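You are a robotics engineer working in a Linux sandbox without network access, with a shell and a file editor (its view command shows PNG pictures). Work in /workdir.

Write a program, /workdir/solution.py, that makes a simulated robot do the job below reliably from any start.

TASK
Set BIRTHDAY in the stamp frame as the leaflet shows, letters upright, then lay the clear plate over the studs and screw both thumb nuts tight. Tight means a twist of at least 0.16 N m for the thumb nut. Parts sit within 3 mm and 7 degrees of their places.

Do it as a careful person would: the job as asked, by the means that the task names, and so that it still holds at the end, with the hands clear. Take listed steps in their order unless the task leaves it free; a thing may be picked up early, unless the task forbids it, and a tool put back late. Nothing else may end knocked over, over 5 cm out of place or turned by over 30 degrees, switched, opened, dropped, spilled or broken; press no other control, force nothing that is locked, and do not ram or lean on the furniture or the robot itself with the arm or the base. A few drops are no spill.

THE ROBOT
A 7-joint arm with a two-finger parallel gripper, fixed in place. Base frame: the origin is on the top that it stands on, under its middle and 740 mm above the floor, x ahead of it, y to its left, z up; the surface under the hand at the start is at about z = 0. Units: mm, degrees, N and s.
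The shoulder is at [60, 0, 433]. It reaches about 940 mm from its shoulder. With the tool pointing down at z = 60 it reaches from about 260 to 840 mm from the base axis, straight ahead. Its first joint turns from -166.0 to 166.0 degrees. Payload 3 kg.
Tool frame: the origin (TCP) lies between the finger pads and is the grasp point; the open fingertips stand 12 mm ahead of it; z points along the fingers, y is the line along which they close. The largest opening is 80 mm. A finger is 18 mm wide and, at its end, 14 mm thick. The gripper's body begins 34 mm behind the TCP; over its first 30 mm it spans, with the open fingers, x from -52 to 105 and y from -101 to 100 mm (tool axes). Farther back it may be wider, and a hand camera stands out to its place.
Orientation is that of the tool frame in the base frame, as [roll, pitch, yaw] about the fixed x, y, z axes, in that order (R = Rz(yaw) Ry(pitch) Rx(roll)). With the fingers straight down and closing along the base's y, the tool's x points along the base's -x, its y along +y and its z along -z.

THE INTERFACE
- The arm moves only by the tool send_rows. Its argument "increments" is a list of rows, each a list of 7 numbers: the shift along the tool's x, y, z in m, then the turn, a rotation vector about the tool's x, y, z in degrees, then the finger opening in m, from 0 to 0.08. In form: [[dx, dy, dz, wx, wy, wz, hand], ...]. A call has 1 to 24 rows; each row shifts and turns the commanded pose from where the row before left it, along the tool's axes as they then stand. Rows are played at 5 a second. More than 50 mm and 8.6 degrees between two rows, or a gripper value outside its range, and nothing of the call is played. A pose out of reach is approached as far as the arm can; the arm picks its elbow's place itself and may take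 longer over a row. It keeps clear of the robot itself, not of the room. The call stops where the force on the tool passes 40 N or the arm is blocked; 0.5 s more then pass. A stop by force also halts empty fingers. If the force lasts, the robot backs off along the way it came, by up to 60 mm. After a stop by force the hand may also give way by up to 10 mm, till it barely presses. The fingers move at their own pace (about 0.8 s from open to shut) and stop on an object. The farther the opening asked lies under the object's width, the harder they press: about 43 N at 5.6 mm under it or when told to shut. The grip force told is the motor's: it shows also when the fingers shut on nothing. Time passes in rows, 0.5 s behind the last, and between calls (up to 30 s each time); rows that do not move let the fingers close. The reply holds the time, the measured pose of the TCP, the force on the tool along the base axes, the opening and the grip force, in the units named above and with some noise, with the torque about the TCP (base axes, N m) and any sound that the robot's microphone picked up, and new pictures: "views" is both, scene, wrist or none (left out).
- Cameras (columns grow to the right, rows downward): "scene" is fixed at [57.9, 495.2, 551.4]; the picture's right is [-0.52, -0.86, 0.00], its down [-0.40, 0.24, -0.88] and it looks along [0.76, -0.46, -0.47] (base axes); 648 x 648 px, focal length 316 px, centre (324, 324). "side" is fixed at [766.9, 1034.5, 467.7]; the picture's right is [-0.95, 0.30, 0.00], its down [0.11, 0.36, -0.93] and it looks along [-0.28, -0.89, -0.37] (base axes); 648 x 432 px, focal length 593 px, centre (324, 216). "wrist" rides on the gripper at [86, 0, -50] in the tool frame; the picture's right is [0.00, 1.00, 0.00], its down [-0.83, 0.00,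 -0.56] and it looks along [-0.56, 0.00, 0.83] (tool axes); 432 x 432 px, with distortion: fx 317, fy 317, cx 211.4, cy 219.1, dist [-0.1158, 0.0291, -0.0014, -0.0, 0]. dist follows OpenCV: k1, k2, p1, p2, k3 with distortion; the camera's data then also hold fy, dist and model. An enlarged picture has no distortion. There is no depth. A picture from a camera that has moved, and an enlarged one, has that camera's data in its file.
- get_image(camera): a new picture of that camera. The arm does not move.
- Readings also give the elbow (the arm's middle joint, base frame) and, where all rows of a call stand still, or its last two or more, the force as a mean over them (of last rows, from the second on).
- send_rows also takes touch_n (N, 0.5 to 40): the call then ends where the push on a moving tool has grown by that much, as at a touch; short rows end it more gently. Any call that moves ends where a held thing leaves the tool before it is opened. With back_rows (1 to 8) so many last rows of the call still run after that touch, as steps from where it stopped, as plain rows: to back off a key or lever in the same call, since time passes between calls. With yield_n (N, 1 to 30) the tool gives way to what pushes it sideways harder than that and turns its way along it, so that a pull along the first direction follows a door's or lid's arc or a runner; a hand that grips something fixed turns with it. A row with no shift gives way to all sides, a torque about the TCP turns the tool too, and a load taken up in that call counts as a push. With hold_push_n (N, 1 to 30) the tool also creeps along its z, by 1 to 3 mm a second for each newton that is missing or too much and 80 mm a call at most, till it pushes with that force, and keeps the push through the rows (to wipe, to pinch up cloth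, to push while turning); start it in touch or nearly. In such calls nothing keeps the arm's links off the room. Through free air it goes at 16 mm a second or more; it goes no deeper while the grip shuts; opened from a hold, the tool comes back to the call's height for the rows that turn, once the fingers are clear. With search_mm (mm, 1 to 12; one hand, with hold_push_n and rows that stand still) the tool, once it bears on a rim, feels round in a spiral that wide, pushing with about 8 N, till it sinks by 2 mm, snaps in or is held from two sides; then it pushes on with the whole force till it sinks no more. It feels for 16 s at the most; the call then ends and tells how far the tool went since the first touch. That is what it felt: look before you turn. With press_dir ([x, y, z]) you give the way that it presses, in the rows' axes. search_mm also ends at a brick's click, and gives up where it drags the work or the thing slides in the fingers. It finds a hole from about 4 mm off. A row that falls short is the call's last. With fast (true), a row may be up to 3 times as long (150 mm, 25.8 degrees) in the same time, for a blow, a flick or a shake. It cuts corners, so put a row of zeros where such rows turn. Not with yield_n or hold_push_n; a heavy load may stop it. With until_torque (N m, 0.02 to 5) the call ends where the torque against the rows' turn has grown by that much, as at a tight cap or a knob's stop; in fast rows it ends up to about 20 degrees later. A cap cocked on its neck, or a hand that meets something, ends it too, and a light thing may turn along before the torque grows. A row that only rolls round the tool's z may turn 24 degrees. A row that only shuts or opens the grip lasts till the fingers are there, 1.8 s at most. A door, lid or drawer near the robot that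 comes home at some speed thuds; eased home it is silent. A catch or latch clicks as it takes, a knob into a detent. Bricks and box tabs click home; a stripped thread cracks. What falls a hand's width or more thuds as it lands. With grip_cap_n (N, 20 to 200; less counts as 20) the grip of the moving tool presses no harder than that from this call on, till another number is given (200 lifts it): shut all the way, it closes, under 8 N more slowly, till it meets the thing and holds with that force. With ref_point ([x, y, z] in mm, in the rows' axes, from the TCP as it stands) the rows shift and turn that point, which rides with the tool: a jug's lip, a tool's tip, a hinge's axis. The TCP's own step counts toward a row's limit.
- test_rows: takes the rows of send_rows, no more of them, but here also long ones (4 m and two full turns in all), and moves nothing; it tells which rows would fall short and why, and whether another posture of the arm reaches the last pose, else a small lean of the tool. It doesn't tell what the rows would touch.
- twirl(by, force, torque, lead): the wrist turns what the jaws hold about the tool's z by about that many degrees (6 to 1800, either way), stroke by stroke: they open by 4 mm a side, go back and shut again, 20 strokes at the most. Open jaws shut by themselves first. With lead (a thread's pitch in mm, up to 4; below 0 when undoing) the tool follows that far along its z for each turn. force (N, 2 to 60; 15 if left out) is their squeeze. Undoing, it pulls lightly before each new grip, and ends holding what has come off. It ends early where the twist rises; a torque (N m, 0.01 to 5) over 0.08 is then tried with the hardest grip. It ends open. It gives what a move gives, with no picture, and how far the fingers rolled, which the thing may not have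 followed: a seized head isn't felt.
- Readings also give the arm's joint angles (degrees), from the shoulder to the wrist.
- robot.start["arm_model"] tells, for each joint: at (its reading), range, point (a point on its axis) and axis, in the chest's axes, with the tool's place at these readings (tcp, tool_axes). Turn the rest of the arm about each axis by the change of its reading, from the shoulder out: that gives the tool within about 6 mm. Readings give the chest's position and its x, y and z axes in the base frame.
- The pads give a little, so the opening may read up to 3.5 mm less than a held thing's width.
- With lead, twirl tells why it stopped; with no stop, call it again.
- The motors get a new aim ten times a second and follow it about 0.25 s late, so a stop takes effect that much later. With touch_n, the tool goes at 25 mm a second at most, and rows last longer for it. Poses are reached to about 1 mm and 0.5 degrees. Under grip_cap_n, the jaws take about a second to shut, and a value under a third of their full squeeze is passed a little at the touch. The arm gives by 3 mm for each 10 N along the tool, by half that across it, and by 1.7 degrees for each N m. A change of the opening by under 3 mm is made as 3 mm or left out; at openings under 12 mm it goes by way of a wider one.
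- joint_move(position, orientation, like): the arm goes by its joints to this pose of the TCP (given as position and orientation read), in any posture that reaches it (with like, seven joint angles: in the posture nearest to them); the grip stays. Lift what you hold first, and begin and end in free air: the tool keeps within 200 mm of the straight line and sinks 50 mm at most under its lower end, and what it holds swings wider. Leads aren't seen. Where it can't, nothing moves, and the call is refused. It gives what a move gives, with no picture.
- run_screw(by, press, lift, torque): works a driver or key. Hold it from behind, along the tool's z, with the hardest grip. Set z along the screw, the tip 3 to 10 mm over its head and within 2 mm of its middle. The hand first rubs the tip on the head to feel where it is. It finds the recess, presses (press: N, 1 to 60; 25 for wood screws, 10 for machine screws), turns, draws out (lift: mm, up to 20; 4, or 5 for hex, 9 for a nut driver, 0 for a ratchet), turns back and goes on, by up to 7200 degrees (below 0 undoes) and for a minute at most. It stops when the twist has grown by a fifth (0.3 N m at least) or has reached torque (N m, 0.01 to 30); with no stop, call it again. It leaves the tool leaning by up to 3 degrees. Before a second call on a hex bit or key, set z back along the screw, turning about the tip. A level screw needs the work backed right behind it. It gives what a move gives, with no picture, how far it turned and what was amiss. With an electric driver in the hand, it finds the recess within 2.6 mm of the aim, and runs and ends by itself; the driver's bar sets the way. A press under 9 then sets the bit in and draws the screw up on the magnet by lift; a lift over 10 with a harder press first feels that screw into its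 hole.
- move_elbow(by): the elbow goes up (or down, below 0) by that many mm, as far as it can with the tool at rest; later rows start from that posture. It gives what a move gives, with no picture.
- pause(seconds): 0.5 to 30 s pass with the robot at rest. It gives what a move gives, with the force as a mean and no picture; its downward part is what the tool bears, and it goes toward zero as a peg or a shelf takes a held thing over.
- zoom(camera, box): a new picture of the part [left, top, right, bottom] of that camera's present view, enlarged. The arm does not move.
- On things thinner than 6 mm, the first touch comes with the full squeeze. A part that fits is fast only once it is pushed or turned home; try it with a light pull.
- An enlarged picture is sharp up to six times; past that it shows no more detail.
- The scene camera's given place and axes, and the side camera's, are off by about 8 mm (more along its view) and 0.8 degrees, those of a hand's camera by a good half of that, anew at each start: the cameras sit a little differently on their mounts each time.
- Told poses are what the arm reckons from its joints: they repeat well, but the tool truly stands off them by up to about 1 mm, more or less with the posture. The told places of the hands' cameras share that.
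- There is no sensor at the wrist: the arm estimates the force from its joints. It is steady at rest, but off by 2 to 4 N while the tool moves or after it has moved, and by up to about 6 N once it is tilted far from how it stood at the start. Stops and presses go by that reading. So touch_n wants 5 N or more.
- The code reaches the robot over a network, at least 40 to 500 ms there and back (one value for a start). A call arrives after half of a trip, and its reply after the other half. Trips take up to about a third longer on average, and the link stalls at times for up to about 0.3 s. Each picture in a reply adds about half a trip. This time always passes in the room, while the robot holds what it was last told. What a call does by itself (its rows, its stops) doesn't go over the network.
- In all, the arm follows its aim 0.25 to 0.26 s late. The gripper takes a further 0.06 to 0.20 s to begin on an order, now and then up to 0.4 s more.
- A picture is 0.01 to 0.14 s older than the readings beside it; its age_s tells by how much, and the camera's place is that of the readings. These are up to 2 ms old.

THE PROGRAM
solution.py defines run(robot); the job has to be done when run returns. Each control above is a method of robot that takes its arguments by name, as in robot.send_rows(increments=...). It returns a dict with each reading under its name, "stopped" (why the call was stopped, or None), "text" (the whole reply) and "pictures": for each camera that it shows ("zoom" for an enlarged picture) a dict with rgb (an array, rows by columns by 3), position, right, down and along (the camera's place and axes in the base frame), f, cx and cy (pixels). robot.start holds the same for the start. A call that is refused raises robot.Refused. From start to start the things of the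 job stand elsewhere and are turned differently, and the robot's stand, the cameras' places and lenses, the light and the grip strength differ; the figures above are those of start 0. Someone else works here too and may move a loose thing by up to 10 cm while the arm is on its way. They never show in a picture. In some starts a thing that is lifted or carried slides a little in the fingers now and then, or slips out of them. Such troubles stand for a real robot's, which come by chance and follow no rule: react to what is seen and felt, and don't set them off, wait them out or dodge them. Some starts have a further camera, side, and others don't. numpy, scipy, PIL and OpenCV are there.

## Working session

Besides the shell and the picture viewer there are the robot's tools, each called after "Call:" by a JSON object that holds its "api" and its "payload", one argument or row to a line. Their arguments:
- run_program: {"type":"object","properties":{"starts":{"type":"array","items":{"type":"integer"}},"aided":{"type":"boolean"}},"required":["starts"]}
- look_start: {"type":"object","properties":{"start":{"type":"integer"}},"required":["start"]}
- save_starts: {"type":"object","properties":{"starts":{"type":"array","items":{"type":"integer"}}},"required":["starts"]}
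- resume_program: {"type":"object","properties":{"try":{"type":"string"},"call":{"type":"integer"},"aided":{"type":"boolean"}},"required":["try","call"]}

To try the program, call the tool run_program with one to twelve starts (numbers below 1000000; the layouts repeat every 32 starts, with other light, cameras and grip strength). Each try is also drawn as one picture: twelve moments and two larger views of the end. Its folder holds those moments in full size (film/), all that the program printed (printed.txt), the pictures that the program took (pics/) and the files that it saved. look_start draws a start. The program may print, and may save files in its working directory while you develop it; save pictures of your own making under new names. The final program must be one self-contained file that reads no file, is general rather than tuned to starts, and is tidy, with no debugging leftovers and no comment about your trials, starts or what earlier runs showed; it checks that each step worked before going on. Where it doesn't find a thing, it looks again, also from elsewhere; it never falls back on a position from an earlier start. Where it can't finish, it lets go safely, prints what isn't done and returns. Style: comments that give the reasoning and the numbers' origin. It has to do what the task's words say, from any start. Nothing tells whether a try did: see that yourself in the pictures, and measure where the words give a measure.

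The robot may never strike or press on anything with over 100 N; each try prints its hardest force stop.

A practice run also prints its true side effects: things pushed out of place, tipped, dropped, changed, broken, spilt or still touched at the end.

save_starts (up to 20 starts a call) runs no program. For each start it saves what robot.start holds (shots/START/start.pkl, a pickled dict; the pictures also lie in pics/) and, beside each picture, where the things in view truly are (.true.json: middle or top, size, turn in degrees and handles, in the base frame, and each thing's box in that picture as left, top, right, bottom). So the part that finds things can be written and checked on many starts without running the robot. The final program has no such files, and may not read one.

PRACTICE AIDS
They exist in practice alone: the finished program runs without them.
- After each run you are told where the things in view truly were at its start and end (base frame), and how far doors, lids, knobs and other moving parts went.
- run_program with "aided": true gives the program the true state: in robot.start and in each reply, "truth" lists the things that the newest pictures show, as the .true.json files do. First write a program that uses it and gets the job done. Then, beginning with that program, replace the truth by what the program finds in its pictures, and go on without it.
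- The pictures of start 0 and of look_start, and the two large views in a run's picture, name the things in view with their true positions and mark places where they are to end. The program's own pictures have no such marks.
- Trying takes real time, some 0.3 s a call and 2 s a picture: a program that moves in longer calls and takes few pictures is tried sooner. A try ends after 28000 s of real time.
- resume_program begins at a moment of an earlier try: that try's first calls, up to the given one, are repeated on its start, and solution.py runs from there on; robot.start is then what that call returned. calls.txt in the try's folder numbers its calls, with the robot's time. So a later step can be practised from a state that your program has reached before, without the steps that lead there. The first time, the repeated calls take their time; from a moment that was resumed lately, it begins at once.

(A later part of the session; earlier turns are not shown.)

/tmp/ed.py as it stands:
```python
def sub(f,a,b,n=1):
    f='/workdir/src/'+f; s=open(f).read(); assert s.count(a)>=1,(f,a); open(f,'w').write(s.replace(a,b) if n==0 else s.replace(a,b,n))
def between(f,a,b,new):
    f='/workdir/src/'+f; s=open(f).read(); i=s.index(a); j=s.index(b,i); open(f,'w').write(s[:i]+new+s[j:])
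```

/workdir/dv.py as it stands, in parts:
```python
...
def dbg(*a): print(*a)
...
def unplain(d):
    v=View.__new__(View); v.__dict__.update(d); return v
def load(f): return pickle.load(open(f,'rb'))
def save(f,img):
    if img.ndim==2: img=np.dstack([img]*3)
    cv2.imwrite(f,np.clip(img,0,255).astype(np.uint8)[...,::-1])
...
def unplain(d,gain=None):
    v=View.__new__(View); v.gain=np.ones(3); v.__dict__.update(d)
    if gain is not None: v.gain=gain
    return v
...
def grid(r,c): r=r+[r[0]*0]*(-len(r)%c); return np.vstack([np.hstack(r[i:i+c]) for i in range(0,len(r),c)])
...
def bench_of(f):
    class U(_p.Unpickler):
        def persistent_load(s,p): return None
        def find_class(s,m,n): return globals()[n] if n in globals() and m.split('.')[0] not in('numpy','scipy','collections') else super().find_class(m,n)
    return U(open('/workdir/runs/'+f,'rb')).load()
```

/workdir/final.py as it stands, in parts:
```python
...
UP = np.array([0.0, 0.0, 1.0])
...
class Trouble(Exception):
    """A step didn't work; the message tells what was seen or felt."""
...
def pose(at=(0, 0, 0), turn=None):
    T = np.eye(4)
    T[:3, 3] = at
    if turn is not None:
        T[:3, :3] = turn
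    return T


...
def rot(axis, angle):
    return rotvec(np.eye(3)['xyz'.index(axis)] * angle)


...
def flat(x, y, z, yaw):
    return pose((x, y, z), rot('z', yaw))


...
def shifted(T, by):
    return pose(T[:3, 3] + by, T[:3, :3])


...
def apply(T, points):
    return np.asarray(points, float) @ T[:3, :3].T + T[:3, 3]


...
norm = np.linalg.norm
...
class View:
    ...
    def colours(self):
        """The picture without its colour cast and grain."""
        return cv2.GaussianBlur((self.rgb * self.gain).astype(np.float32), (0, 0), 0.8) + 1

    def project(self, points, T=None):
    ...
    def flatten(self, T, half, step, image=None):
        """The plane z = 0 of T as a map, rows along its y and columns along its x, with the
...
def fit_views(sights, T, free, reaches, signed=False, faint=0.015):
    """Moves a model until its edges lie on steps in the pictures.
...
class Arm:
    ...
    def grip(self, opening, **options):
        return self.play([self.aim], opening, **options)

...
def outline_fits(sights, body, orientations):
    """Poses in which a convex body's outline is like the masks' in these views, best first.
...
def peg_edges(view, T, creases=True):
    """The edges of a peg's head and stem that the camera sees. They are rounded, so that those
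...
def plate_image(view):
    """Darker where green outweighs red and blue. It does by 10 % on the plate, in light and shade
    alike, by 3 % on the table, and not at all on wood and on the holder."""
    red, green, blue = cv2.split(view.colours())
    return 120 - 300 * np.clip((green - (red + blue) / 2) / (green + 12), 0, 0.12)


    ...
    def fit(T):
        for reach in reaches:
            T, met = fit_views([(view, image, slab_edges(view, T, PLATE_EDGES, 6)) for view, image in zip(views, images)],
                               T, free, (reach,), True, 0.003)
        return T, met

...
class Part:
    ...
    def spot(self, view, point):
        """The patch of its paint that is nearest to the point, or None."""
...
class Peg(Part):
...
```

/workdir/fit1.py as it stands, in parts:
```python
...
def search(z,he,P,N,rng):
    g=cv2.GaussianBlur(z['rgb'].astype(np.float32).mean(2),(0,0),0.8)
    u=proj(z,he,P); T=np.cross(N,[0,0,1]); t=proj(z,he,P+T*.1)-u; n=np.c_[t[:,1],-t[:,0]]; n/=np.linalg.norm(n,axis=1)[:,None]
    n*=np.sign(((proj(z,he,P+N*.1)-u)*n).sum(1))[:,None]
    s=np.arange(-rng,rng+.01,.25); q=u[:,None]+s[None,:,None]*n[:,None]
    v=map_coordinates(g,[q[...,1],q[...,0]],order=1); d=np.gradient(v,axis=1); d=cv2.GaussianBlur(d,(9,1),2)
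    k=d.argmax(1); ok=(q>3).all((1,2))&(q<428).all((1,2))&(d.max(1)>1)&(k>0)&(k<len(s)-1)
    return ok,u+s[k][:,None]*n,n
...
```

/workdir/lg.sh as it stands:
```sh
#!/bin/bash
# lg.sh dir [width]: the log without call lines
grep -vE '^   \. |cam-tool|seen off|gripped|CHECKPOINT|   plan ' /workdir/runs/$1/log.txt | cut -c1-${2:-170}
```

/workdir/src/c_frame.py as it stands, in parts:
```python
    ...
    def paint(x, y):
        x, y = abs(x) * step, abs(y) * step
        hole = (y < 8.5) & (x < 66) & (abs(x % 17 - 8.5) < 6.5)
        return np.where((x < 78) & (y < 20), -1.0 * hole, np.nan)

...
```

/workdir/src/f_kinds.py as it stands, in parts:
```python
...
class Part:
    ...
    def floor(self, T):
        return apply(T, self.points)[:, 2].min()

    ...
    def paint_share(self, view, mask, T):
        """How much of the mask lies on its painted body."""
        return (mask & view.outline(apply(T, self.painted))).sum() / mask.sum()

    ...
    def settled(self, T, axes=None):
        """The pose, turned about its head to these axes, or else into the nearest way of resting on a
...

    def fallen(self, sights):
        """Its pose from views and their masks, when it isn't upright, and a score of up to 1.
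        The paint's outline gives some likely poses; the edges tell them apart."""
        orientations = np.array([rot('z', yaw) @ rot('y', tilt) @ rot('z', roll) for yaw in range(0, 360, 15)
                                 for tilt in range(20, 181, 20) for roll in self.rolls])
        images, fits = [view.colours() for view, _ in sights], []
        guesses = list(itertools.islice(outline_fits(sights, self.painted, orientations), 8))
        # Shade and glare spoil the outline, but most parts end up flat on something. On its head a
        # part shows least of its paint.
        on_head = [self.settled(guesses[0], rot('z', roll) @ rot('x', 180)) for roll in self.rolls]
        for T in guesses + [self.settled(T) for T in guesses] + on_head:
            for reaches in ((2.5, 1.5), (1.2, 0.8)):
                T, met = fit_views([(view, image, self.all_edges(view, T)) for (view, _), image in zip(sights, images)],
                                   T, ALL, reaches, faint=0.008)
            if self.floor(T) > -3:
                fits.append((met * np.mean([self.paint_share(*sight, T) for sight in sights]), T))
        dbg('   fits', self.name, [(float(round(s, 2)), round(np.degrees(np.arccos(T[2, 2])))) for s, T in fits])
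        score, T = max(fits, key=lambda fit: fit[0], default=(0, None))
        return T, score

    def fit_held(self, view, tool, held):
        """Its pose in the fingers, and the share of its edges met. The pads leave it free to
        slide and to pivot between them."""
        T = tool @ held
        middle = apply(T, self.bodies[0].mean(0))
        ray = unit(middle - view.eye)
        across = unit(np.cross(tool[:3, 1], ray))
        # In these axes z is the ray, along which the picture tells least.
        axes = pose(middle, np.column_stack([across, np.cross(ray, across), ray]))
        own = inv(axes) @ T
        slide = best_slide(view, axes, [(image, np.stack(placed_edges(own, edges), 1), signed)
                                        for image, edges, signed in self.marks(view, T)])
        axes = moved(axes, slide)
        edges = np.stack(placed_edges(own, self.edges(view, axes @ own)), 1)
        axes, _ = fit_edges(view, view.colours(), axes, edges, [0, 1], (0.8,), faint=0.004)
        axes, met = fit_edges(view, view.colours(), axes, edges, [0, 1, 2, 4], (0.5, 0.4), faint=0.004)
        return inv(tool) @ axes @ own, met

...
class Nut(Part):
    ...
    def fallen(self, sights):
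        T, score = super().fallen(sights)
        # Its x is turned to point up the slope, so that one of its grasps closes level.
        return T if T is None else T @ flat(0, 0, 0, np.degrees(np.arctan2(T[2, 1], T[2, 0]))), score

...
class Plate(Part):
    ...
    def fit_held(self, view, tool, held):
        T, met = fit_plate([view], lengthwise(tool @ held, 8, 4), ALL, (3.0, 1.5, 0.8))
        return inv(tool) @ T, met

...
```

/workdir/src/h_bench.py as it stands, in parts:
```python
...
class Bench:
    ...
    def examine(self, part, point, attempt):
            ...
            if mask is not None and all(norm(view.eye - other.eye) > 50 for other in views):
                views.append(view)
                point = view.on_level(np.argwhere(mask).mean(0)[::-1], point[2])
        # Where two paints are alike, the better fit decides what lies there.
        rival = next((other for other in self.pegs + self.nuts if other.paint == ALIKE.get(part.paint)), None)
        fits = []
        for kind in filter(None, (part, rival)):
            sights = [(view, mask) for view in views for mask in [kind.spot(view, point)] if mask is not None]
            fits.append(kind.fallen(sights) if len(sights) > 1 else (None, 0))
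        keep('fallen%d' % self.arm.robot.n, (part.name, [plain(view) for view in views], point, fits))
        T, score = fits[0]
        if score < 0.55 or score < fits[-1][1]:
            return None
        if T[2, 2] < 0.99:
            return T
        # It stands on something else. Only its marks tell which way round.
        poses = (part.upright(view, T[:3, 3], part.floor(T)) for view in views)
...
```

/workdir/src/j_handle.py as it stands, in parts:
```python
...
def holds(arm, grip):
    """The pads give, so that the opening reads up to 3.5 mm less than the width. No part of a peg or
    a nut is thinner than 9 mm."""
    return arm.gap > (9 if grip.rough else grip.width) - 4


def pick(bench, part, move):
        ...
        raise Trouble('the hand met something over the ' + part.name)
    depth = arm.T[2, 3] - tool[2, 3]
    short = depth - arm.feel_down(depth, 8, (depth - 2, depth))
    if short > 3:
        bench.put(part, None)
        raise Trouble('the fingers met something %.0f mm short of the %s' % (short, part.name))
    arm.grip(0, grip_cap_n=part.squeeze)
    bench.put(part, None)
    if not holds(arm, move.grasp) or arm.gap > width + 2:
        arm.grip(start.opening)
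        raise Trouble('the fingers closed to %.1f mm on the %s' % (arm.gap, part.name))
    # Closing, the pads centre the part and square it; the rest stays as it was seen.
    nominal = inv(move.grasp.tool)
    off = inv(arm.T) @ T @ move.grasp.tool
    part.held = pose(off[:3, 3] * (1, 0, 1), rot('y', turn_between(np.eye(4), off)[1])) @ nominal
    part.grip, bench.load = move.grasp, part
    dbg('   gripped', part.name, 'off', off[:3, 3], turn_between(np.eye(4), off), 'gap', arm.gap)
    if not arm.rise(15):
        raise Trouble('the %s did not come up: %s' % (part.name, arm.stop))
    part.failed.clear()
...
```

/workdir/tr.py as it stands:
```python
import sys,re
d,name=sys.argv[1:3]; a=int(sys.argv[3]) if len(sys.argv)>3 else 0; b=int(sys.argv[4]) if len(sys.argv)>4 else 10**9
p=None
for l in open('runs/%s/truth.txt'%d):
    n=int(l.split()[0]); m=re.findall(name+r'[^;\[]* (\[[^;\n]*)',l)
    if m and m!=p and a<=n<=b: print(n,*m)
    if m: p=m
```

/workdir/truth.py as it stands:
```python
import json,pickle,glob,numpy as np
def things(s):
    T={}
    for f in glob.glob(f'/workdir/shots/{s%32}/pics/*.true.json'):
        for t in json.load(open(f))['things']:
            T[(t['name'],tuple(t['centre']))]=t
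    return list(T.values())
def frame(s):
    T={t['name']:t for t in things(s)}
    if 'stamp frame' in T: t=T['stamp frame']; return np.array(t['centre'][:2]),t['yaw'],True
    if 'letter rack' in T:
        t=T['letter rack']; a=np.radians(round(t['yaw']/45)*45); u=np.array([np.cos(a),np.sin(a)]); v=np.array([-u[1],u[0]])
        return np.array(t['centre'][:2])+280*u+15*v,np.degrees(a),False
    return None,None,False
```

```bash
cd /workdir && ./lg.sh 039_start47 170 | grep -v "^leads\|fits" | sed -n '/^MOVE plate/,$p' | grep -v "^   \(feel\|stroke\)" | head -70; python tr.py 039_start47 "stamp frame" | head -30
```

```text
MOVE plate final cost 0.0 width 30  tool in part [-35.   0.   3.] lean 0 0 start 0.0 end 0.0 place 0.0 cpu 36
   plate as known [0.53 0.25 0.  ] met 0.96
FORCED DROP plate [379.9 598.7  85.2] 7 12
TROUBLE forced drop 
   plate [325.89 630.33  10.15] yaw 58.4 tilt 7.3 met 0.96 3
found plate [325.89 630.33  10.15] 58.40022606536142 7.304418191158374
DRAG plate [326.16 630.07  18.  ] [16.46 22.65  0.  ] 8
   plate [341.5  652.94  10.19] yaw 58.2 tilt 6.6 met 0.95 3
found plate [341.5  652.94  10.19] 58.163858627694395 6.6133100283520685
DRAG plate [341.74 652.7   18.  ] [10.07 12.43  0.  ] 5
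   plate [350.75 664.39  10.01] yaw 57.8 tilt 7.2 met 0.95 3
found plate [350.75 664.39  10.01] 57.795490917651904 7.200683896688006
DRAG plate [351.03 664.13  18.  ] [ 9.4  12.94  0.  ] 5
   plate [359.09 679.31   9.68] yaw 57.8 tilt 14.2 met 0.96 3
found plate [359.09 679.31   9.68] 57.84664172352137 14.241844806239245
DRAG plate [359.71 678.91  18.  ] [ 9.4  12.94  0.  ] 5
   plate [363.48 683.98   6.  ] yaw 57.4 tilt 0.0 met 0.94 3
found plate [363.48 683.98   6.  ] 57.40348823792042 0.0
MOVE plate final cost 2.3 width 30  tool in part [-15.   0.   7.] lean 0 0 start 1.0 end 0.0 place 0.0 cpu 83
   plate as known [ 0.   -0.28  0.  ] met 0.81
   held plate across -0.90 y 0.01 ray -0.56 pivot 0.1 met 0.92 
   frame at 0 [0.04 0.22 0.  ] -0.23 met 0.87
   laid [ 0.78  1.22  0.48  0.77 -0.39  0.64] met 0.87
MOVE first nut final cost 0.0 width 23  tool in part [0. 0. 1.] lean 0 0 start 0.0 end 0.0 place 0.0 cpu 86
FORCED DROP first nut [342.4 562.8  84.9] 14 14
TROUBLE forced drop 
found first nut [343.63 563.21  59.  ] 0 0
MOVE first nut final cost 0.0 width 23  tool in part [0. 0. 1.] lean 0 0 start 0.0 end 0.0 place 0.0 cpu 88
   held first nut across -0.10 y -0.04 ray 2.44 pivot 4.5 met 1.00 SLID
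   held first nut across 0.11 y -0.02 ray 1.17 pivot 4.1 met 0.96 SLID
   held first nut across 0.11 y 0.01 ray 1.19 pivot 4.1 met 1.00 SLID
TROUBLE the arm was stopped: stopped in row 22: the held thing left the tool; the commanded pose is now the measured one 
TROUBLE the first nut is not to be seen 
TROUBLE the first nut is not to be seen 
TROUBLE the first nut is not to be seen 
TROUBLE the first nut is not to be seen 
TROUBLE the first nut is not to be seen 
TROUBLE the first nut is not to be seen 
Traceback (most recent call last):
  File "solution.py", line 2722, in run
    steps[0][1](bench)
    ~~~~~~~~~~~^^^^^^^
  File "solution.py", line 2694, in screw_nuts
    twist = insist(bench, screw_nut, nut, x)
  File "solution.py", line 2303, in insist
    raise last
  File "solution.py", line 2299, in insist
    return step(bench, *arguments)
  File "solution.py", line 2577, in screw_nut
    bench.started[x] = start_nut(bench, nut, x)
                       ~~~~~~~~~^^^^^^^^^^^^^^^
  File "solution.py", line 2467, in start_nut
    end = carry(bench, fetch(bench, nut, goals), goals, 20)
                       ~~~~~^^^^^^^^^^^^^^^^^^^
  File "solution.py", line 2250, in fetch
    bench.find(part)
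    ~~~~~~~~~~^^^^^^
  File "solution.py", line 1902, in find
    raise Trouble('the %s is not to be seen' % part.name)
<run_path>.Trouble: the first nut is not to be seen

real time 5263 cpu 173
3 [405.0, 624.0, 34.0] 45.0 0
99 [404.0, 624.0, 34.0] 45.0 0
122 [405.0, 625.0, 34.0] 45.0 0
146 [404.0, 624.0, 34.0] 45.0 0
417 [405.0, 624.0, 34.0] 45.0 0
433 [404.0, 624.0, 34.0] 45.0 0
450 [403.0, 622.0, 42.0] 45.0 4
451 [403.0, 624.0, 42.0] 45.0 4
454 [403.0, 623.0, 42.0] 45.0 4
460 [388.0, 614.0, 43.0] 44.0 11
461 [388.0, 608.0, 40.0] 45.0 3
462 [387.0, 606.0, 39.0] 45.0 3
```

```bash
cd /workdir && grep -n -B7 -m2 "TROUBLE the fingers closed" runs/039_start39/log.txt | cut -c1-280; grep -n -B5 -m1 "TROUBLE the fingers closed" runs/039_start33/log.txt | cut -c1-280; ls runs/039_start39/fallen*.pkl runs/039_start33/fallen*.pkl | tr '\n' ' '; cat /tmp/f2.py
```

```text
165-   . 135 pause 0 {'seconds': 0.5} t234.3 p[732.6, 259.2, 75.5] o[-176.4, 3.3, -117.0] F[-0.5, 1.7, 0.6] Mz0.04 g28.1/0.1 q[9, 60, 13, 82, -20, 35, -30]  
166-   . 136 zoom
167-   seen off [0. 0. 0.] [0. 0. 0.]
168-   . 137 send_ 5  t236.5 p[732.2, 259.5, 42.0] o[-176.4, 3.3, -117.0] F[0.5, 3.3, -0.7] Mz-0.05 g28.1/0.0 q[10, 64, 12, 79, -21, 33, -30]  
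169-   . 138 send_ 7 {'touch_n': 8} t238.6 p[732.3, 259.8, 20.7] o[-176.4, 3.3, -117.0] F[1.2, -0.8, 0.1] Mz0.13 g28.1/0.0 q[11, 67, 12, 76, -21, 32, -30]  
170-   . 139 send_ 1 {'grip_cap_n': 25.0} t240.0 p[732.4, 259.8, 20.9] o[-176.4, 3.3, -117.0] F[1.2, -0.7, 0.4] Mz0.12 g21.2/25.5 q[11, 67, 12, 76, -21, 32, -30]  
171-   . 140 send_ 1  t241.1 p[732.3, 259.8, 20.8] o[-176.4, 3.3, -117.0] F[1.2, -0.8, 0.1] Mz0.13 g28.3/0.1 q[11, 67, 12, 76, -21, 32, -30]  
172:TROUBLE the fingers closed to 28.3 mm on the peg Y 
--
193-   . 158 pause 0 {'seconds': 0.5} t282.8 p[730.3, 254.1, 77.6] o[-177.8, 16.9, -116.0] F[1.3, 0.4, -1.7] Mz0.16 g28.3/0.1 q[-1, 60, 23, 90, -21, 20, -36]  
194-   . 159 zoom
195-   seen off [0. 0. 0.] [0. 0. 0.]
196-   . 160 send_ 5  t284.9 p[730.3, 254.4, 44.6] o[-177.8, 16.9, -116.0] F[2.7, 0.6, -2.0] Mz-0.01 g28.3/0.1 q[0, 65, 22, 87, -21, 19, -36]  
197-   . 161 send_ 7 {'touch_n': 8} t287.0 p[730.4, 253.7, 22.8] o[-177.8, 16.9, -116.1] F[1.2, 1.9, 0.6] Mz0.08 g28.3/0.1 q[0, 68, 21, 84, -21, 18, -37]  
198-   . 162 send_ 1 {'grip_cap_n': 25.0} t288.1 p[730.4, 253.8, 23.0] o[-177.8, 16.9, -116.1] F[0.6, 1.9, 1.3] Mz0.05 g20.9/25.8 q[0, 68, 21, 84, -21, 18, -37]  
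199-   . 163 send_ 1  t289.8 p[730.4, 253.8, 22.9] o[-177.8, 16.9, -116.1] F[0.6, 1.9, 0.8] Mz0.05 g27.9/0.0 q[0, 68, 21, 84, -21, 18, -37]  
200:TROUBLE the fingers closed to 27.9 mm on the peg Y 
473-   seen off [0. 0. 0.] [0. 0. 0.]
474-   . 390 send_ 5  t661.9 p[279.7, 342.8, 42.3] o[-171.0, -39.7, -81.9] F[0.4, 1.0, 0.5] Mz0.01 g28.1/0.1 q[75, 42, -8, 126, -29, 46, -6]  
475-   . 391 send_ 7 {'touch_n': 8} t663.9 p[279.5, 343.1, 20.4] o[-171.1, -39.7, -81.9] F[0.8, 1.4, 0.2] Mz-0.15 g28.1/0.0 q[76, 46, -9, 124, -29, 45, -6]  
476-   . 392 send_ 1 {'grip_cap_n': 25.0} t665.5 p[279.5, 342.9, 20.5] o[-171.4, -40.1, -81.6] F[0.8, 1.8, 0.1] Mz-0.14 g21.4/21.6 q[76, 46, -9, 123, -28, 45, -6]  
477-   . 393 send_ 1  t666.9 p[279.5, 342.9, 20.5] o[-171.4, -40.1, -81.6] F[1.0, 1.7, 0.3] Mz-0.14 g28.4/0.0 q[76, 46, -9, 123, -28, 45, -6]  
478:TROUBLE the fingers closed to 28.4 mm on the peg A 
runs/039_start33/fallen1027.pkl runs/039_start33/fallen1058.pkl runs/039_start33/fallen1082.pkl runs/039_start33/fallen1108.pkl runs/039_start33/fallen151.pkl runs/039_start33/fallen183.pkl runs/039_start33/fallen209.pkl runs/039_start33/fallen238.pkl runs/039_start33/fallen267.pkl runs/039_start33/fallen296.pkl runs/039_start33/fallen324.pkl runs/039_start33/fallen354.pkl runs/039_start33/fallen385.pkl runs/039_start33/fallen409.pkl runs/039_start33/fallen438.pkl runs/039_start33/fallen464.pkl runs/039_start33/fallen491.pkl runs/039_start33/fallen517.pkl runs/039_start33/fallen546.pkl runs/039_start33/fallen575.pkl runs/039_start33/fallen601.pkl runs/039_start33/fallen630.pkl runs/039_start33/fallen657.pkl runs/039_start33/fallen685.pkl runs/039_start33/fallen715.pkl runs/039_start33/fallen741.pkl runs/039_start33/fallen769.pkl runs/039_start33/fallen796.pkl runs/039_start33/fallen822.pkl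 runs/039_start33/fallen852.pkl runs/039_start33/fallen881.pkl runs/039_start33/fallen910.pkl runs/039_start33/fallen941.pkl runs/039_start33/fallen969.pkl runs/039_start33/fallen998.pkl runs/039_start39/fallen103.pkl runs/039_start39/fallen133.pkl runs/039_start39/fallen156.pkl runs/039_start39/fallen179.pkl runs/039_start39/fallen206.pkl runs/039_start39/fallen235.pkl runs/039_start39/fallen266.pkl runs/039_start39/fallen292.pkl runs/039_start39/fallen318.pkl runs/039_start39/fallen345.pkl runs/039_start39/fallen370.pkl runs/039_start39/fallen398.pkl runs/039_start39/fallen427.pkl runs/039_start39/fallen451.pkl runs/039_start39/fallen477.pkl runs/039_start39/fallen503.pkl runs/039_start39/fallen527.pkl runs/039_start39/fallen553.pkl runs/039_start39/fallen579.pkl runs/039_start39/fallen597.pkl runs/039_start39/fallen635.pkl from dv import *
import re,sys,dv
dv.dbg=lambda *a:None
COL=dict(zip('BIRTHDAY','red orange yellow green teal blue purple pink'.split()))
def tr(d,n,name):
    best=None
    for l in open(d+'/truth.txt'):
        k=int(l.split()[0])
        if k>n: break
        m=re.findall(name+r'[^;\[]* \[([^\]]*)\] (\S+) ([^;\s]+)',l)
        if m and k>n-12: best=[(np.array(eval(a)),float(b),float(c)) for a,b,c in m]
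    return best
fs=sorted(glob.glob('runs/036_start'+sys.argv[2]+'/fallen*.pkl'))
fs=fs[int(sys.argv[1])::2]
for f in fs:
    name,views,point,fits=load(f); views=[unplain(v) for v in views]
    part=Nut('n','nut') if 'nut' in name else Peg(name[-1])
    t=tr(f.rsplit('/',1)[0],int(f.split('fallen')[1][:-4]),'thumb nut' if 'nut' in name else COL[name[-1]])
    if not t: continue
    t=min(t,key=lambda t:norm(t[0]-point))
    if norm((t[0]-point)[:2])>30: continue
    sights=[(v,m) for v in views for m in [part.spot(v,point)] if m is not None]
    if len(sights)<2: print(f[5:],name,'few',t[2]); continue
    t0=_time.time() if 0 else 0
    T,s=part.fallen(sights); O,so=fits[0]
    def d(T): return 'None' if T is None else 'tilt %3d roll %3d off %.1f'%(np.degrees(np.arccos(T[2,2])),np.degrees(np.arctan2(T[2,1],T[2,0]))%180,norm(apply(T,(0,0,-7 if 'nut' in name else -16.5))-t[0]))
    print(f[5:],name,'true',t[2],'z',t[0][2],'| old %.2f'%so,d(O),'| new %.2f'%s,d(T),flush=True)
```

```bash
cd /workdir && export PYTHONPATH=/workdir:/tmp:$PYTHONPATH && cat > /tmp/f3.py <<'E'
from dv import *
ims=[]
for f in ('039_start39/fallen133','039_start39/fallen206','039_start33/fallen385','039_start33/fallen409'):
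    name,views,point,fits=load('runs/%s.pkl'%f); views=[unplain(v) for v in views]; part=Peg(name[-1]); T,s=fits[0]
    for v in views:
        m=part.spot(v,point); im=v.rgb.copy()
        im2=im.copy(); cv2.drawContours(im2,cv2.findContours(m,cv2.RETR_LIST,cv2.CHAIN_APPROX_NONE)[0],-1,(0,0,255),1)
        e=peg_edges(v,T)
        for p in v.project(apply(T,e[:,0])): cv2.circle(im2,np.int32(p),1,(0,255,0),-1)
        c=np.int32(v.project(apply(T,(0,0,-14)))); r=130; x,y=np.clip(c-r,0,v.size-2*r)
        ims+=[im[y:y+2*r,x:x+2*r],im2[y:y+2*r,x:x+2*r]]
save('pics/f3.png',grid(ims,6))
E
python /tmp/f3.py
```

```text
(no output)
```

View /workdir/pics/f3.png

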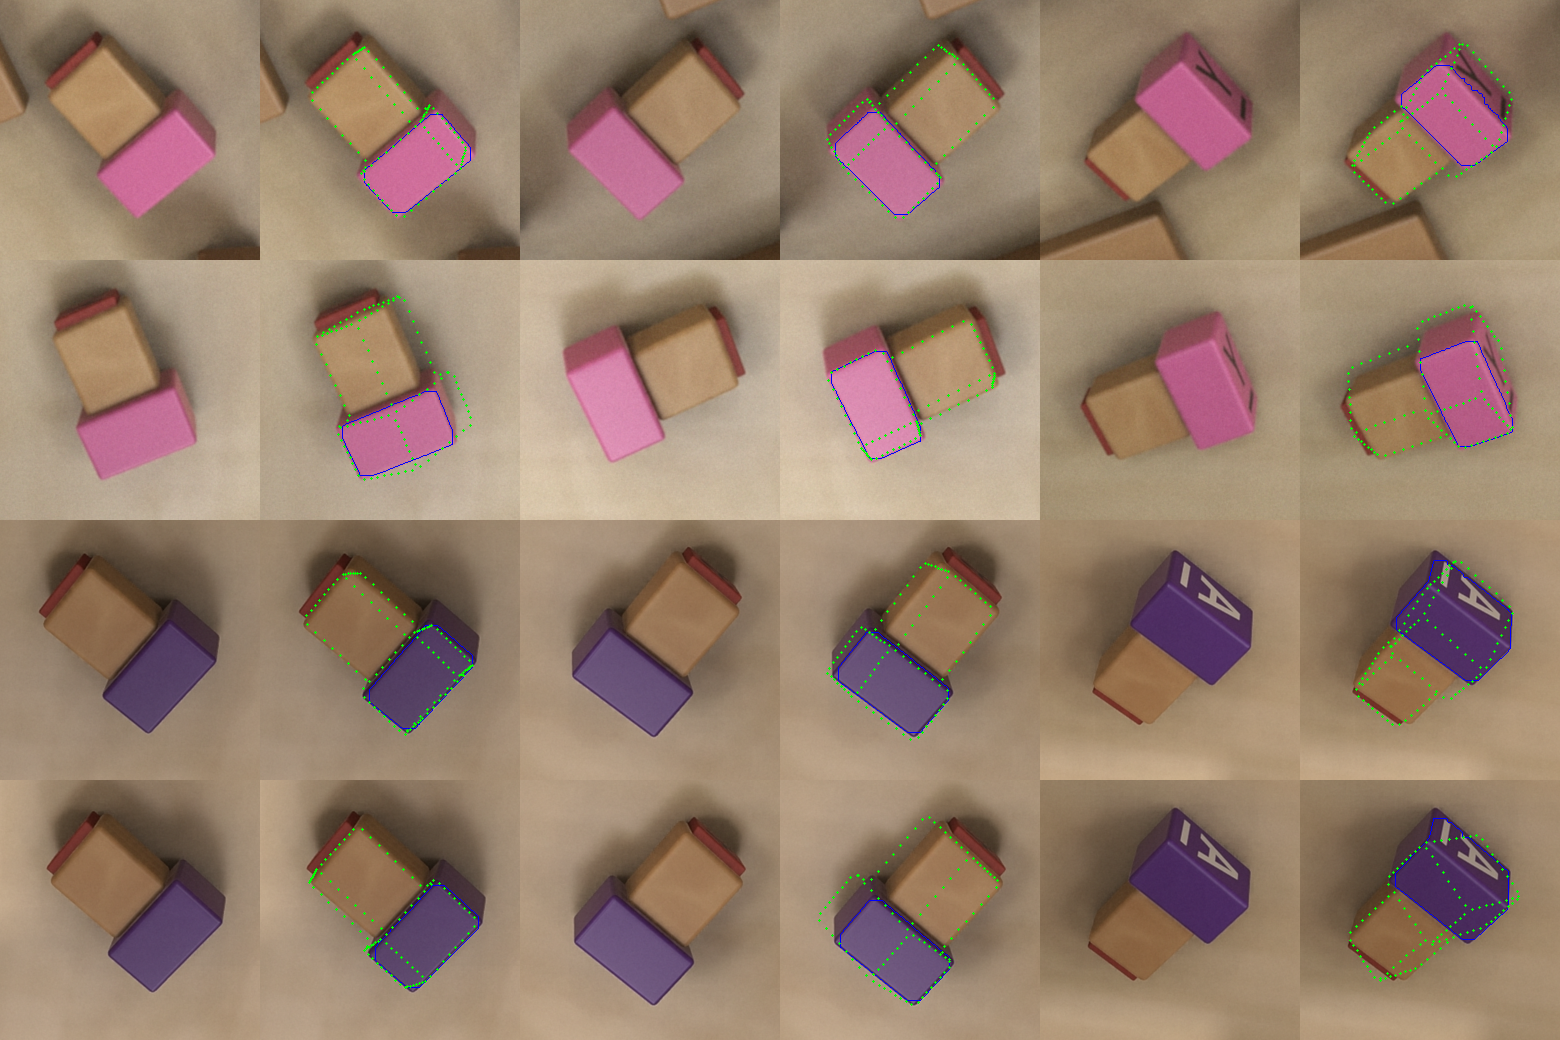

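```bash
cd /workdir && export PYTHONPATH=/workdir:/tmp:$PYTHONPATH && cat > /tmp/e1.py <<'E'
from ed import *
between('f_kinds.py','    def fallen(self, sights):\n        """Its pose from views','    def fit_held(self, view, tool, held):\n        """Its pose in the fingers','''    def fallen(self, sights, floors):
        """Its pose from views and their masks, when it isn't upright, and a score of up to 1.
        The paint's outline gives some likely poses; the edges tell them apart."""
        orientations = np.array([rot('z', yaw) @ rot('y', tilt) @ rot('z', roll) for yaw in range(0, 360, 15)
                                 for tilt in range(20, 181, 20) for roll in self.rolls])
        images = [view.colours() for view, _ in sights]

        def best(guesses):
            fits = []
            for T in guesses:
                for reaches in ((2.5, 1.5), (1.2, 0.8)):
                    T, met = fit_views([(view, image, self.all_edges(view, T)) for (view, _), image in zip(sights, images)],
                                       T, ALL, reaches, faint=0.008)
                share = np.mean([self.paint_share(*sight, T) for sight in sights])
                fits.append((T, met * share * (self.floor(T) > -3)))
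            dbg('   fits', self.name, [(float(round(s, 2)), round(np.degrees(np.arccos(T[2, 2])))) for T, s in fits])
            return max(fits, key=lambda fit: fit[1])

        guesses = list(itertools.islice(outline_fits(sights, self.painted, orientations), 8))
        # Shade and glare spoil the outline, but most parts end up flat on something. On its head a
        # part shows least of its paint.
        on_head = [self.settled(guesses[0], rot('z', roll) @ rot('x', 180)) for roll in self.rolls]
        first = best(guesses + [self.settled(T) for T in guesses] + on_head)
        # Where only one face shows as paint, that fit has the axis right but may be rolled about it.
        return max(first, best(self.lying_along(first[0], floors)), key=lambda fit: fit[1])

    def lying_along(self, T, floors):
        """The poses in which it lies on these floors with its head and its axis about as at T."""
        head, heading = self.bodies[0].mean(0), np.degrees(np.arctan2(T[1, 2], T[0, 2]))
        for (axis, angle, *_), floor, turn in itertools.product(self.lies[::2], floors, (0, 180)):
            tipped = rot(axis, angle)
            axes = rot('z', heading + turn - np.degrees(np.arctan2(tipped[1, 2], tipped[0, 2]))) @ tipped
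            rest = pose(apply(T, head), axes) @ pose(-head)
            yield shifted(rest, (floor - self.floor(rest)) * UP)

''')
sub('f_kinds.py','''    def fallen(self, sights):
        T, score = super().fallen(sights)
        # Its x is turned to point up the slope, so that one of its grasps closes level.
        return T if T is None else T @ flat(''','''    def fallen(self, sights, floors):
        T, score = super().fallen(sights, floors)
        # Its x is turned to point up the slope, so that one of its grasps closes level.
        return T @ flat(''')
sub('h_bench.py','kind.fallen(sights) if','kind.fallen(sights, self.room.floors(point, 16)) if')
sub('j_handle.py','''    if not holds(arm, move.grasp) or arm.gap > width + 2:
        arm.grip(start.opening)
        raise Trouble('the fingers closed to %.1f mm on the %s' % (arm.gap, part.name))
''','''    if not holds(arm, move.grasp) or arm.gap > width + 2:
        raise Trouble('the fingers closed to %.1f mm on the %s' % (arm.gap, part.name))
''')
E
sed -n '/^def recover/,/arm.rise/p' src/j_handle.py; python /tmp/e1.py
cat > /tmp/f2.py <<'E'
from dv import *
import re,sys,dv,multiprocessing as mp
dv.dbg=lambda *a:None
COL=dict(zip('BIRTHDAY','red orange yellow green teal blue purple pink'.split()))
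def tr(d,n,name):
    best=None
    for l in open(d+'/truth.txt'):
        k=int(l.split()[0])
        if k>n: break
        m=re.findall(name+r'[^;\[]* \[([^\]]*)\] (\S+) ([^;\s]+)',l)
        if m and k>n-12: best=[(np.array(eval(a)),float(b),float(c)) for a,b,c in m]
    return best
def one(f):
    name,views,point,fits=load(f); views=[unplain(v) for v in views]
    part=Nut('n','nut') if 'nut' in name else Peg(name[-1]); d=f.rsplit('/',1)[0]
    t=tr(d,int(f.split('fallen')[1][:-4]),'thumb nut' if 'nut' in name else COL[name[-1]])
    if not t: return
    t=min(t,key=lambda t:norm(t[0]-point))
    if norm((t[0]-point)[:2])>30: return
    sights=[(v,m) for v in views for m in [part.spot(v,point)] if m is not None]
    if len(sights)<2: return f[5:]+' few %s'%t[2]
    ck=glob.glob(d+'/ck*.pkl')
    floors=bench_of(ck[0][5:]).room.floors(point,16) if ck else [0]
    T,s=part.fallen(sights,floors); O,so=fits[0]
    def e(T): return (99,99) if T is None else (abs(np.degrees(np.arccos(T[2,2]))-t[2]),norm(apply(T,(0,0,-7 if 'nut' in name else -16.5))-t[0]))
    def D(T): return 'None' if T is None else 'tilt %3d roll %3d off %.1f'%(np.degrees(np.arccos(T[2,2])),np.degrees(np.arctan2(T[2,1],T[2,0]))%180,e(T)[1])
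    if max(e(T))<2.6 and max(e(O))<2.6: return 'ok %.2f'%s
    return ' '.join(map(str,(f[5:-4],name,'true',t[2],'z',t[0][2],'| old %.2f'%so,D(O),'| new %.2f'%s,D(T))))
if __name__=='__main__':
    fs=sorted(glob.glob('runs/03[89]_start*/fallen*.pkl'))
    fs=[f for i,f in enumerate(fs) if not re.search('039_start(33|39)|038_start(33|57)',f) or i%4==0]
    R=[r for r in mp.Pool(2).map(one,fs,1) if r]
    print('\n'.join(r for r in R if r[:2]!='ok')); print(sorted(r[3:] for r in R if r[:2]=='ok'))
E
time python /tmp/f2.py
```

```text
def recover(bench):
    """Frees the hand after a mishap: what it still holds goes to a free place on the table."""
    arm, part = bench.arm, bench.load
    if part and not holds(arm, part.grip):
        part.last = np.array([*arm.T[:2, 3], 15.0])
        bench.load = part = None
    if not part:
        arm.grip(max(arm.opening, arm.gap + 6 * (arm.opening == 0)))
    arm.rise(max(100 - arm.T[2, 3], 10))
038_start32/fallen440 peg R true 80.0 z 10.0 | old 0.76 tilt 102 roll  88 off 19.3 | new 0.76 tilt 102 roll  88 off 19.3
038_start32/fallen500 peg R true 84.0 z 8.0 | old 0.65 tilt 159 roll  58 off 15.7 | new 0.65 tilt 159 roll  58 off 15.7
038_start32/fallen526 peg R true 84.0 z 8.0 | old 0.65 tilt  88 roll   0 off 2.3 | new 0.65 tilt  88 roll   0 off 2.3
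038_start53/fallen227 peg H true 103.0 z 14.0 | old 0.67 tilt  91 roll  90 off 2.6 | new 0.84 tilt 100 roll  90 off 1.3
038_start57/fallen142 peg B true 84.0 z 8.0 | old 0.69 tilt  82 roll 121 off 3.2 | new 0.86 tilt  85 roll   0 off 1.0
039_start33/fallen1027 peg A true 84.0 z 8.0 | old 0.64 tilt  77 roll 123 off 3.2 | new 0.83 tilt  84 roll 179 off 0.7
039_start33/fallen267 peg A true 84.0 z 8.0 | old 0.64 tilt  78 roll  57 off 2.4 | new 0.93 tilt  82 roll 179 off 1.0
039_start33/fallen385 peg A true 84.0 z 8.0 | old 0.58 tilt  70 roll  97 off 3.4 | new 0.87 tilt  84 roll   0 off 1.1
039_start33/fallen491 peg A true 84.0 z 8.0 | old 0.61 tilt  78 roll 122 off 3.5 | new 0.87 tilt  83 roll   0 off 1.2
039_start33/fallen601 peg A true 84.0 z 8.0 | old 0.62 tilt  77 roll 122 off 3.2 | new 0.92 tilt  83 roll 179 off 0.8
039_start33/fallen715 peg A true 84.0 z 8.0 | old 0.60 tilt  77 roll 123 off 3.8 | new 0.84 tilt  83 roll 179 off 1.3
039_start33/fallen822 peg A true 84.0 z 8.0 | old 0.61 tilt  77 roll 123 off 3.3 | new 0.92 tilt  83 roll   0 off 1.1
039_start33/fallen941 peg A true 84.0 z 8.0 | old 0.60 tilt  78 roll 122 off 3.1 | new 0.83 tilt  82 roll 179 off 0.9
039_start34/fallen174 peg D true 80.0 z 10.0 | old 0.88 tilt  82 roll  89 off 1.7 | new 0.88 tilt  82 roll  89 off 1.7
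039_start39/fallen133 peg Y true 84.0 z 7.0 | old 0.70 tilt  76 roll  93 off 3.0 | new 0.87 tilt  83 roll   0 off 0.7
039_start39/fallen235 peg Y true 84.0 z 8.0 | old 0.69 tilt  77 roll 121 off 2.2 | new 0.90 tilt  84 roll   0 off 0.9
039_start39/fallen345 peg Y true 84.0 z 8.0 | old 0.67 tilt  75 roll  82 off 2.9 | new 0.89 tilt  84 roll   0 off 0.8
039_start39/fallen451 peg Y true 84.0 z 8.0 | old 0.69 tilt  80 roll  57 off 2.1 | new 0.91 tilt  84 roll 179 off 0.9
039_start39/fallen553 peg Y true 84.0 z 8.0 | old 0.65 tilt  87 roll  77 off 1.4 | new 0.91 tilt  83 roll   0 off 0.5
039_start45/fallen229 peg H true 84.0 z 8.0 | old 0.72 tilt  80 roll  92 off 1.8 | new 0.85 tilt  83 roll 177 off 1.2
039_start47/fallen1029.pkl few 3.0
039_start47/fallen1056.pkl few 3.0
039_start47/fallen1103.pkl few 3.0
039_start47/fallen1145.pkl few 3.0
039_start47/fallen1226.pkl few 3.0
039_start47/fallen1268.pkl few 3.0
039_start47/fallen1291.pkl few 3.0
039_start47/fallen1314.pkl few 3.0
039_start47/fallen1362.pkl few 3.0
039_start47/fallen1389.pkl few 3.0
039_start47/fallen1453.pkl few 3.0
039_start47/fallen1480.pkl few 3.0
039_start47/fallen1527.pkl few 3.0
039_start47/fallen1569.pkl few 3.0
039_start47/fallen1650.pkl few 3.0
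039_start47/fallen1694.pkl few 3.0
039_start47/fallen1717.pkl few 3.0
039_start47/fallen1741.pkl few 3.0
039_start47/fallen1790.pkl few 3.0
039_start47/fallen1820.pkl few 3.0
039_start47/fallen1884.pkl few 3.0
039_start47/fallen1911.pkl few 3.0
039_start47/fallen1958.pkl few 3.0
039_start47/fallen2001.pkl few 3.0
039_start47/fallen2082.pkl few 3.0
039_start47/fallen2126.pkl few 3.0
039_start47/fallen2149.pkl few 3.0
039_start47/fallen2173.pkl few 3.0
039_start47/fallen2221.pkl few 3.0
039_start47/fallen2248.pkl few 3.0
039_start47/fallen2312.pkl few 3.0
039_start47/fallen2339.pkl few 3.0
039_start47/fallen2391.pkl few 3.0
039_start47/fallen2433.pkl few 3.0
039_start47/fallen2514.pkl few 3.0
039_start47/fallen2556.pkl few 3.0
039_start47/fallen2579.pkl few 3.0
039_start47/fallen2602.pkl few 3.0
039_start47/fallen2651.pkl few 3.0
039_start47/fallen2681.pkl few 3.0
039_start47/fallen2745.pkl few 3.0
039_start47/fallen2772.pkl few 3.0
039_start47/fallen2819.pkl few 3.0
039_start47/fallen2861.pkl few 3.0
039_start47/fallen2942.pkl few 3.0
039_start47/fallen2985.pkl few 3.0
039_start47/fallen3009.pkl few 3.0
039_start47/fallen3032.pkl few 3.0
039_start47/fallen485.pkl few 3.0
039_start47/fallen584.pkl few 3.0
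039_start47/fallen611.pkl few 3.0
039_start47/fallen658.pkl few 3.0
039_start47/fallen700.pkl few 3.0
039_start47/fallen781.pkl few 3.0
039_start47/fallen824.pkl few 3.0
039_start47/fallen862.pkl few 3.0
039_start47/fallen886.pkl few 3.0
039_start47/fallen935.pkl few 3.0
039_start47/fallen965.pkl few 3.0
['0.69', '0.71', '0.71', '0.72', '0.73', '0.74', '0.74', '0.74', '0.76', '0.80', '0.80', '0.81', '0.81', '0.81', '0.81', '0.82', '0.82', '0.83', '0.83', '0.84', '0.84', '0.85', '0.86', '0.86', '0.87', '0.87', '0.87', '0.88', '0.88', '0.89', '0.89', '0.89', '0.89', '0.89', '0.91', '0.94', '0.95', '0.96', '0.96']
real	0m52.687s
user	1m41.898s
sys	0m0.394s
```

```bash
cd /workdir && export PYTHONPATH=/workdir:/tmp:$PYTHONPATH && cat > /tmp/pl10.py <<'E'
from dv import *
import re,dv
def tr(d,n):
    best=None
    for l in open(d+'/truth.txt'):
        k=int(l.split()[0])
        if k>n: break
        m=re.search(r'clear clamp plate \[([^\]]*)\] (\S+) ([^;\s]+)',l)
        if m: best=(np.array(eval(m[1])),float(m[2]),float(m[3]))
    return best
good=[];ims=[]
for f in sorted(glob.glob('runs/03[689]_start*/plate*.pkl')):
    views,rough,T=load(f)
    if T is None or len(views)<3: continue
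    t=tr(f.rsplit('/',1)[0],int(f.split('plate')[1][:-4])); views=[unplain(v) for v in views]
    sh=[]
    for v in views:
        im,s=v.flatten(T@pose(-3*UP),(96,12),2,plate_image(v)); sh.append((im[s]<102).mean() if s.any() else 0)
    err=norm(apply(T,(0,0,-3))-t[0])
    if err<4: good.append((round(float(np.mean(sh)),2),int(t[0][2])))
    elif '039' in f: print(f[5:],'err %.0f'%err,np.round(sh,2))
print(sorted(good)[:25],len(good))
E
python /tmp/pl10.py
```

```text
039_start34/plate473.pkl err 102 [0. 0. 0.]
039_start34/plate504.pkl err 213 [0. 0. 0.]
039_start34/plate524.pkl err 174 [0. 0. 0.]
039_start34/plate540.pkl err 178 [0. 0. 0.]
039_start34/plate671.pkl err 259 [0. 0. 0.]
039_start34/plate688.pkl err 175 [0. 0. 0.]
039_start34/plate703.pkl err 178 [0. 0. 0.]
039_start34/plate733.pkl err 174 [0. 0. 0.]
039_start34/plate749.pkl err 174 [0. 0. 0.]
039_start55/plate411.pkl err 278 [0. 0. 0.]
039_start55/plate460.pkl err 306 [0. 0. 0.]
039_start55/plate515.pkl err 262 [0. 0. 0.]
039_start55/plate549.pkl err 88 [0. 0. 0.]
[(0.48, 44), (0.52, 44), (0.57, 44), (0.61, 44), (0.73, 3), (0.73, 3), (0.73, 3), (0.73, 3), (0.73, 3), (0.73, 3), (0.73, 3), (0.74, 3), (0.74, 3), (0.74, 3), (0.74, 3), (0.74, 3), (0.74, 3), (0.74, 3), (0.74, 3), (0.74, 3), (0.74, 3), (0.74, 3), (0.74, 3), (0.74, 3), (0.74, 3)] 341
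```

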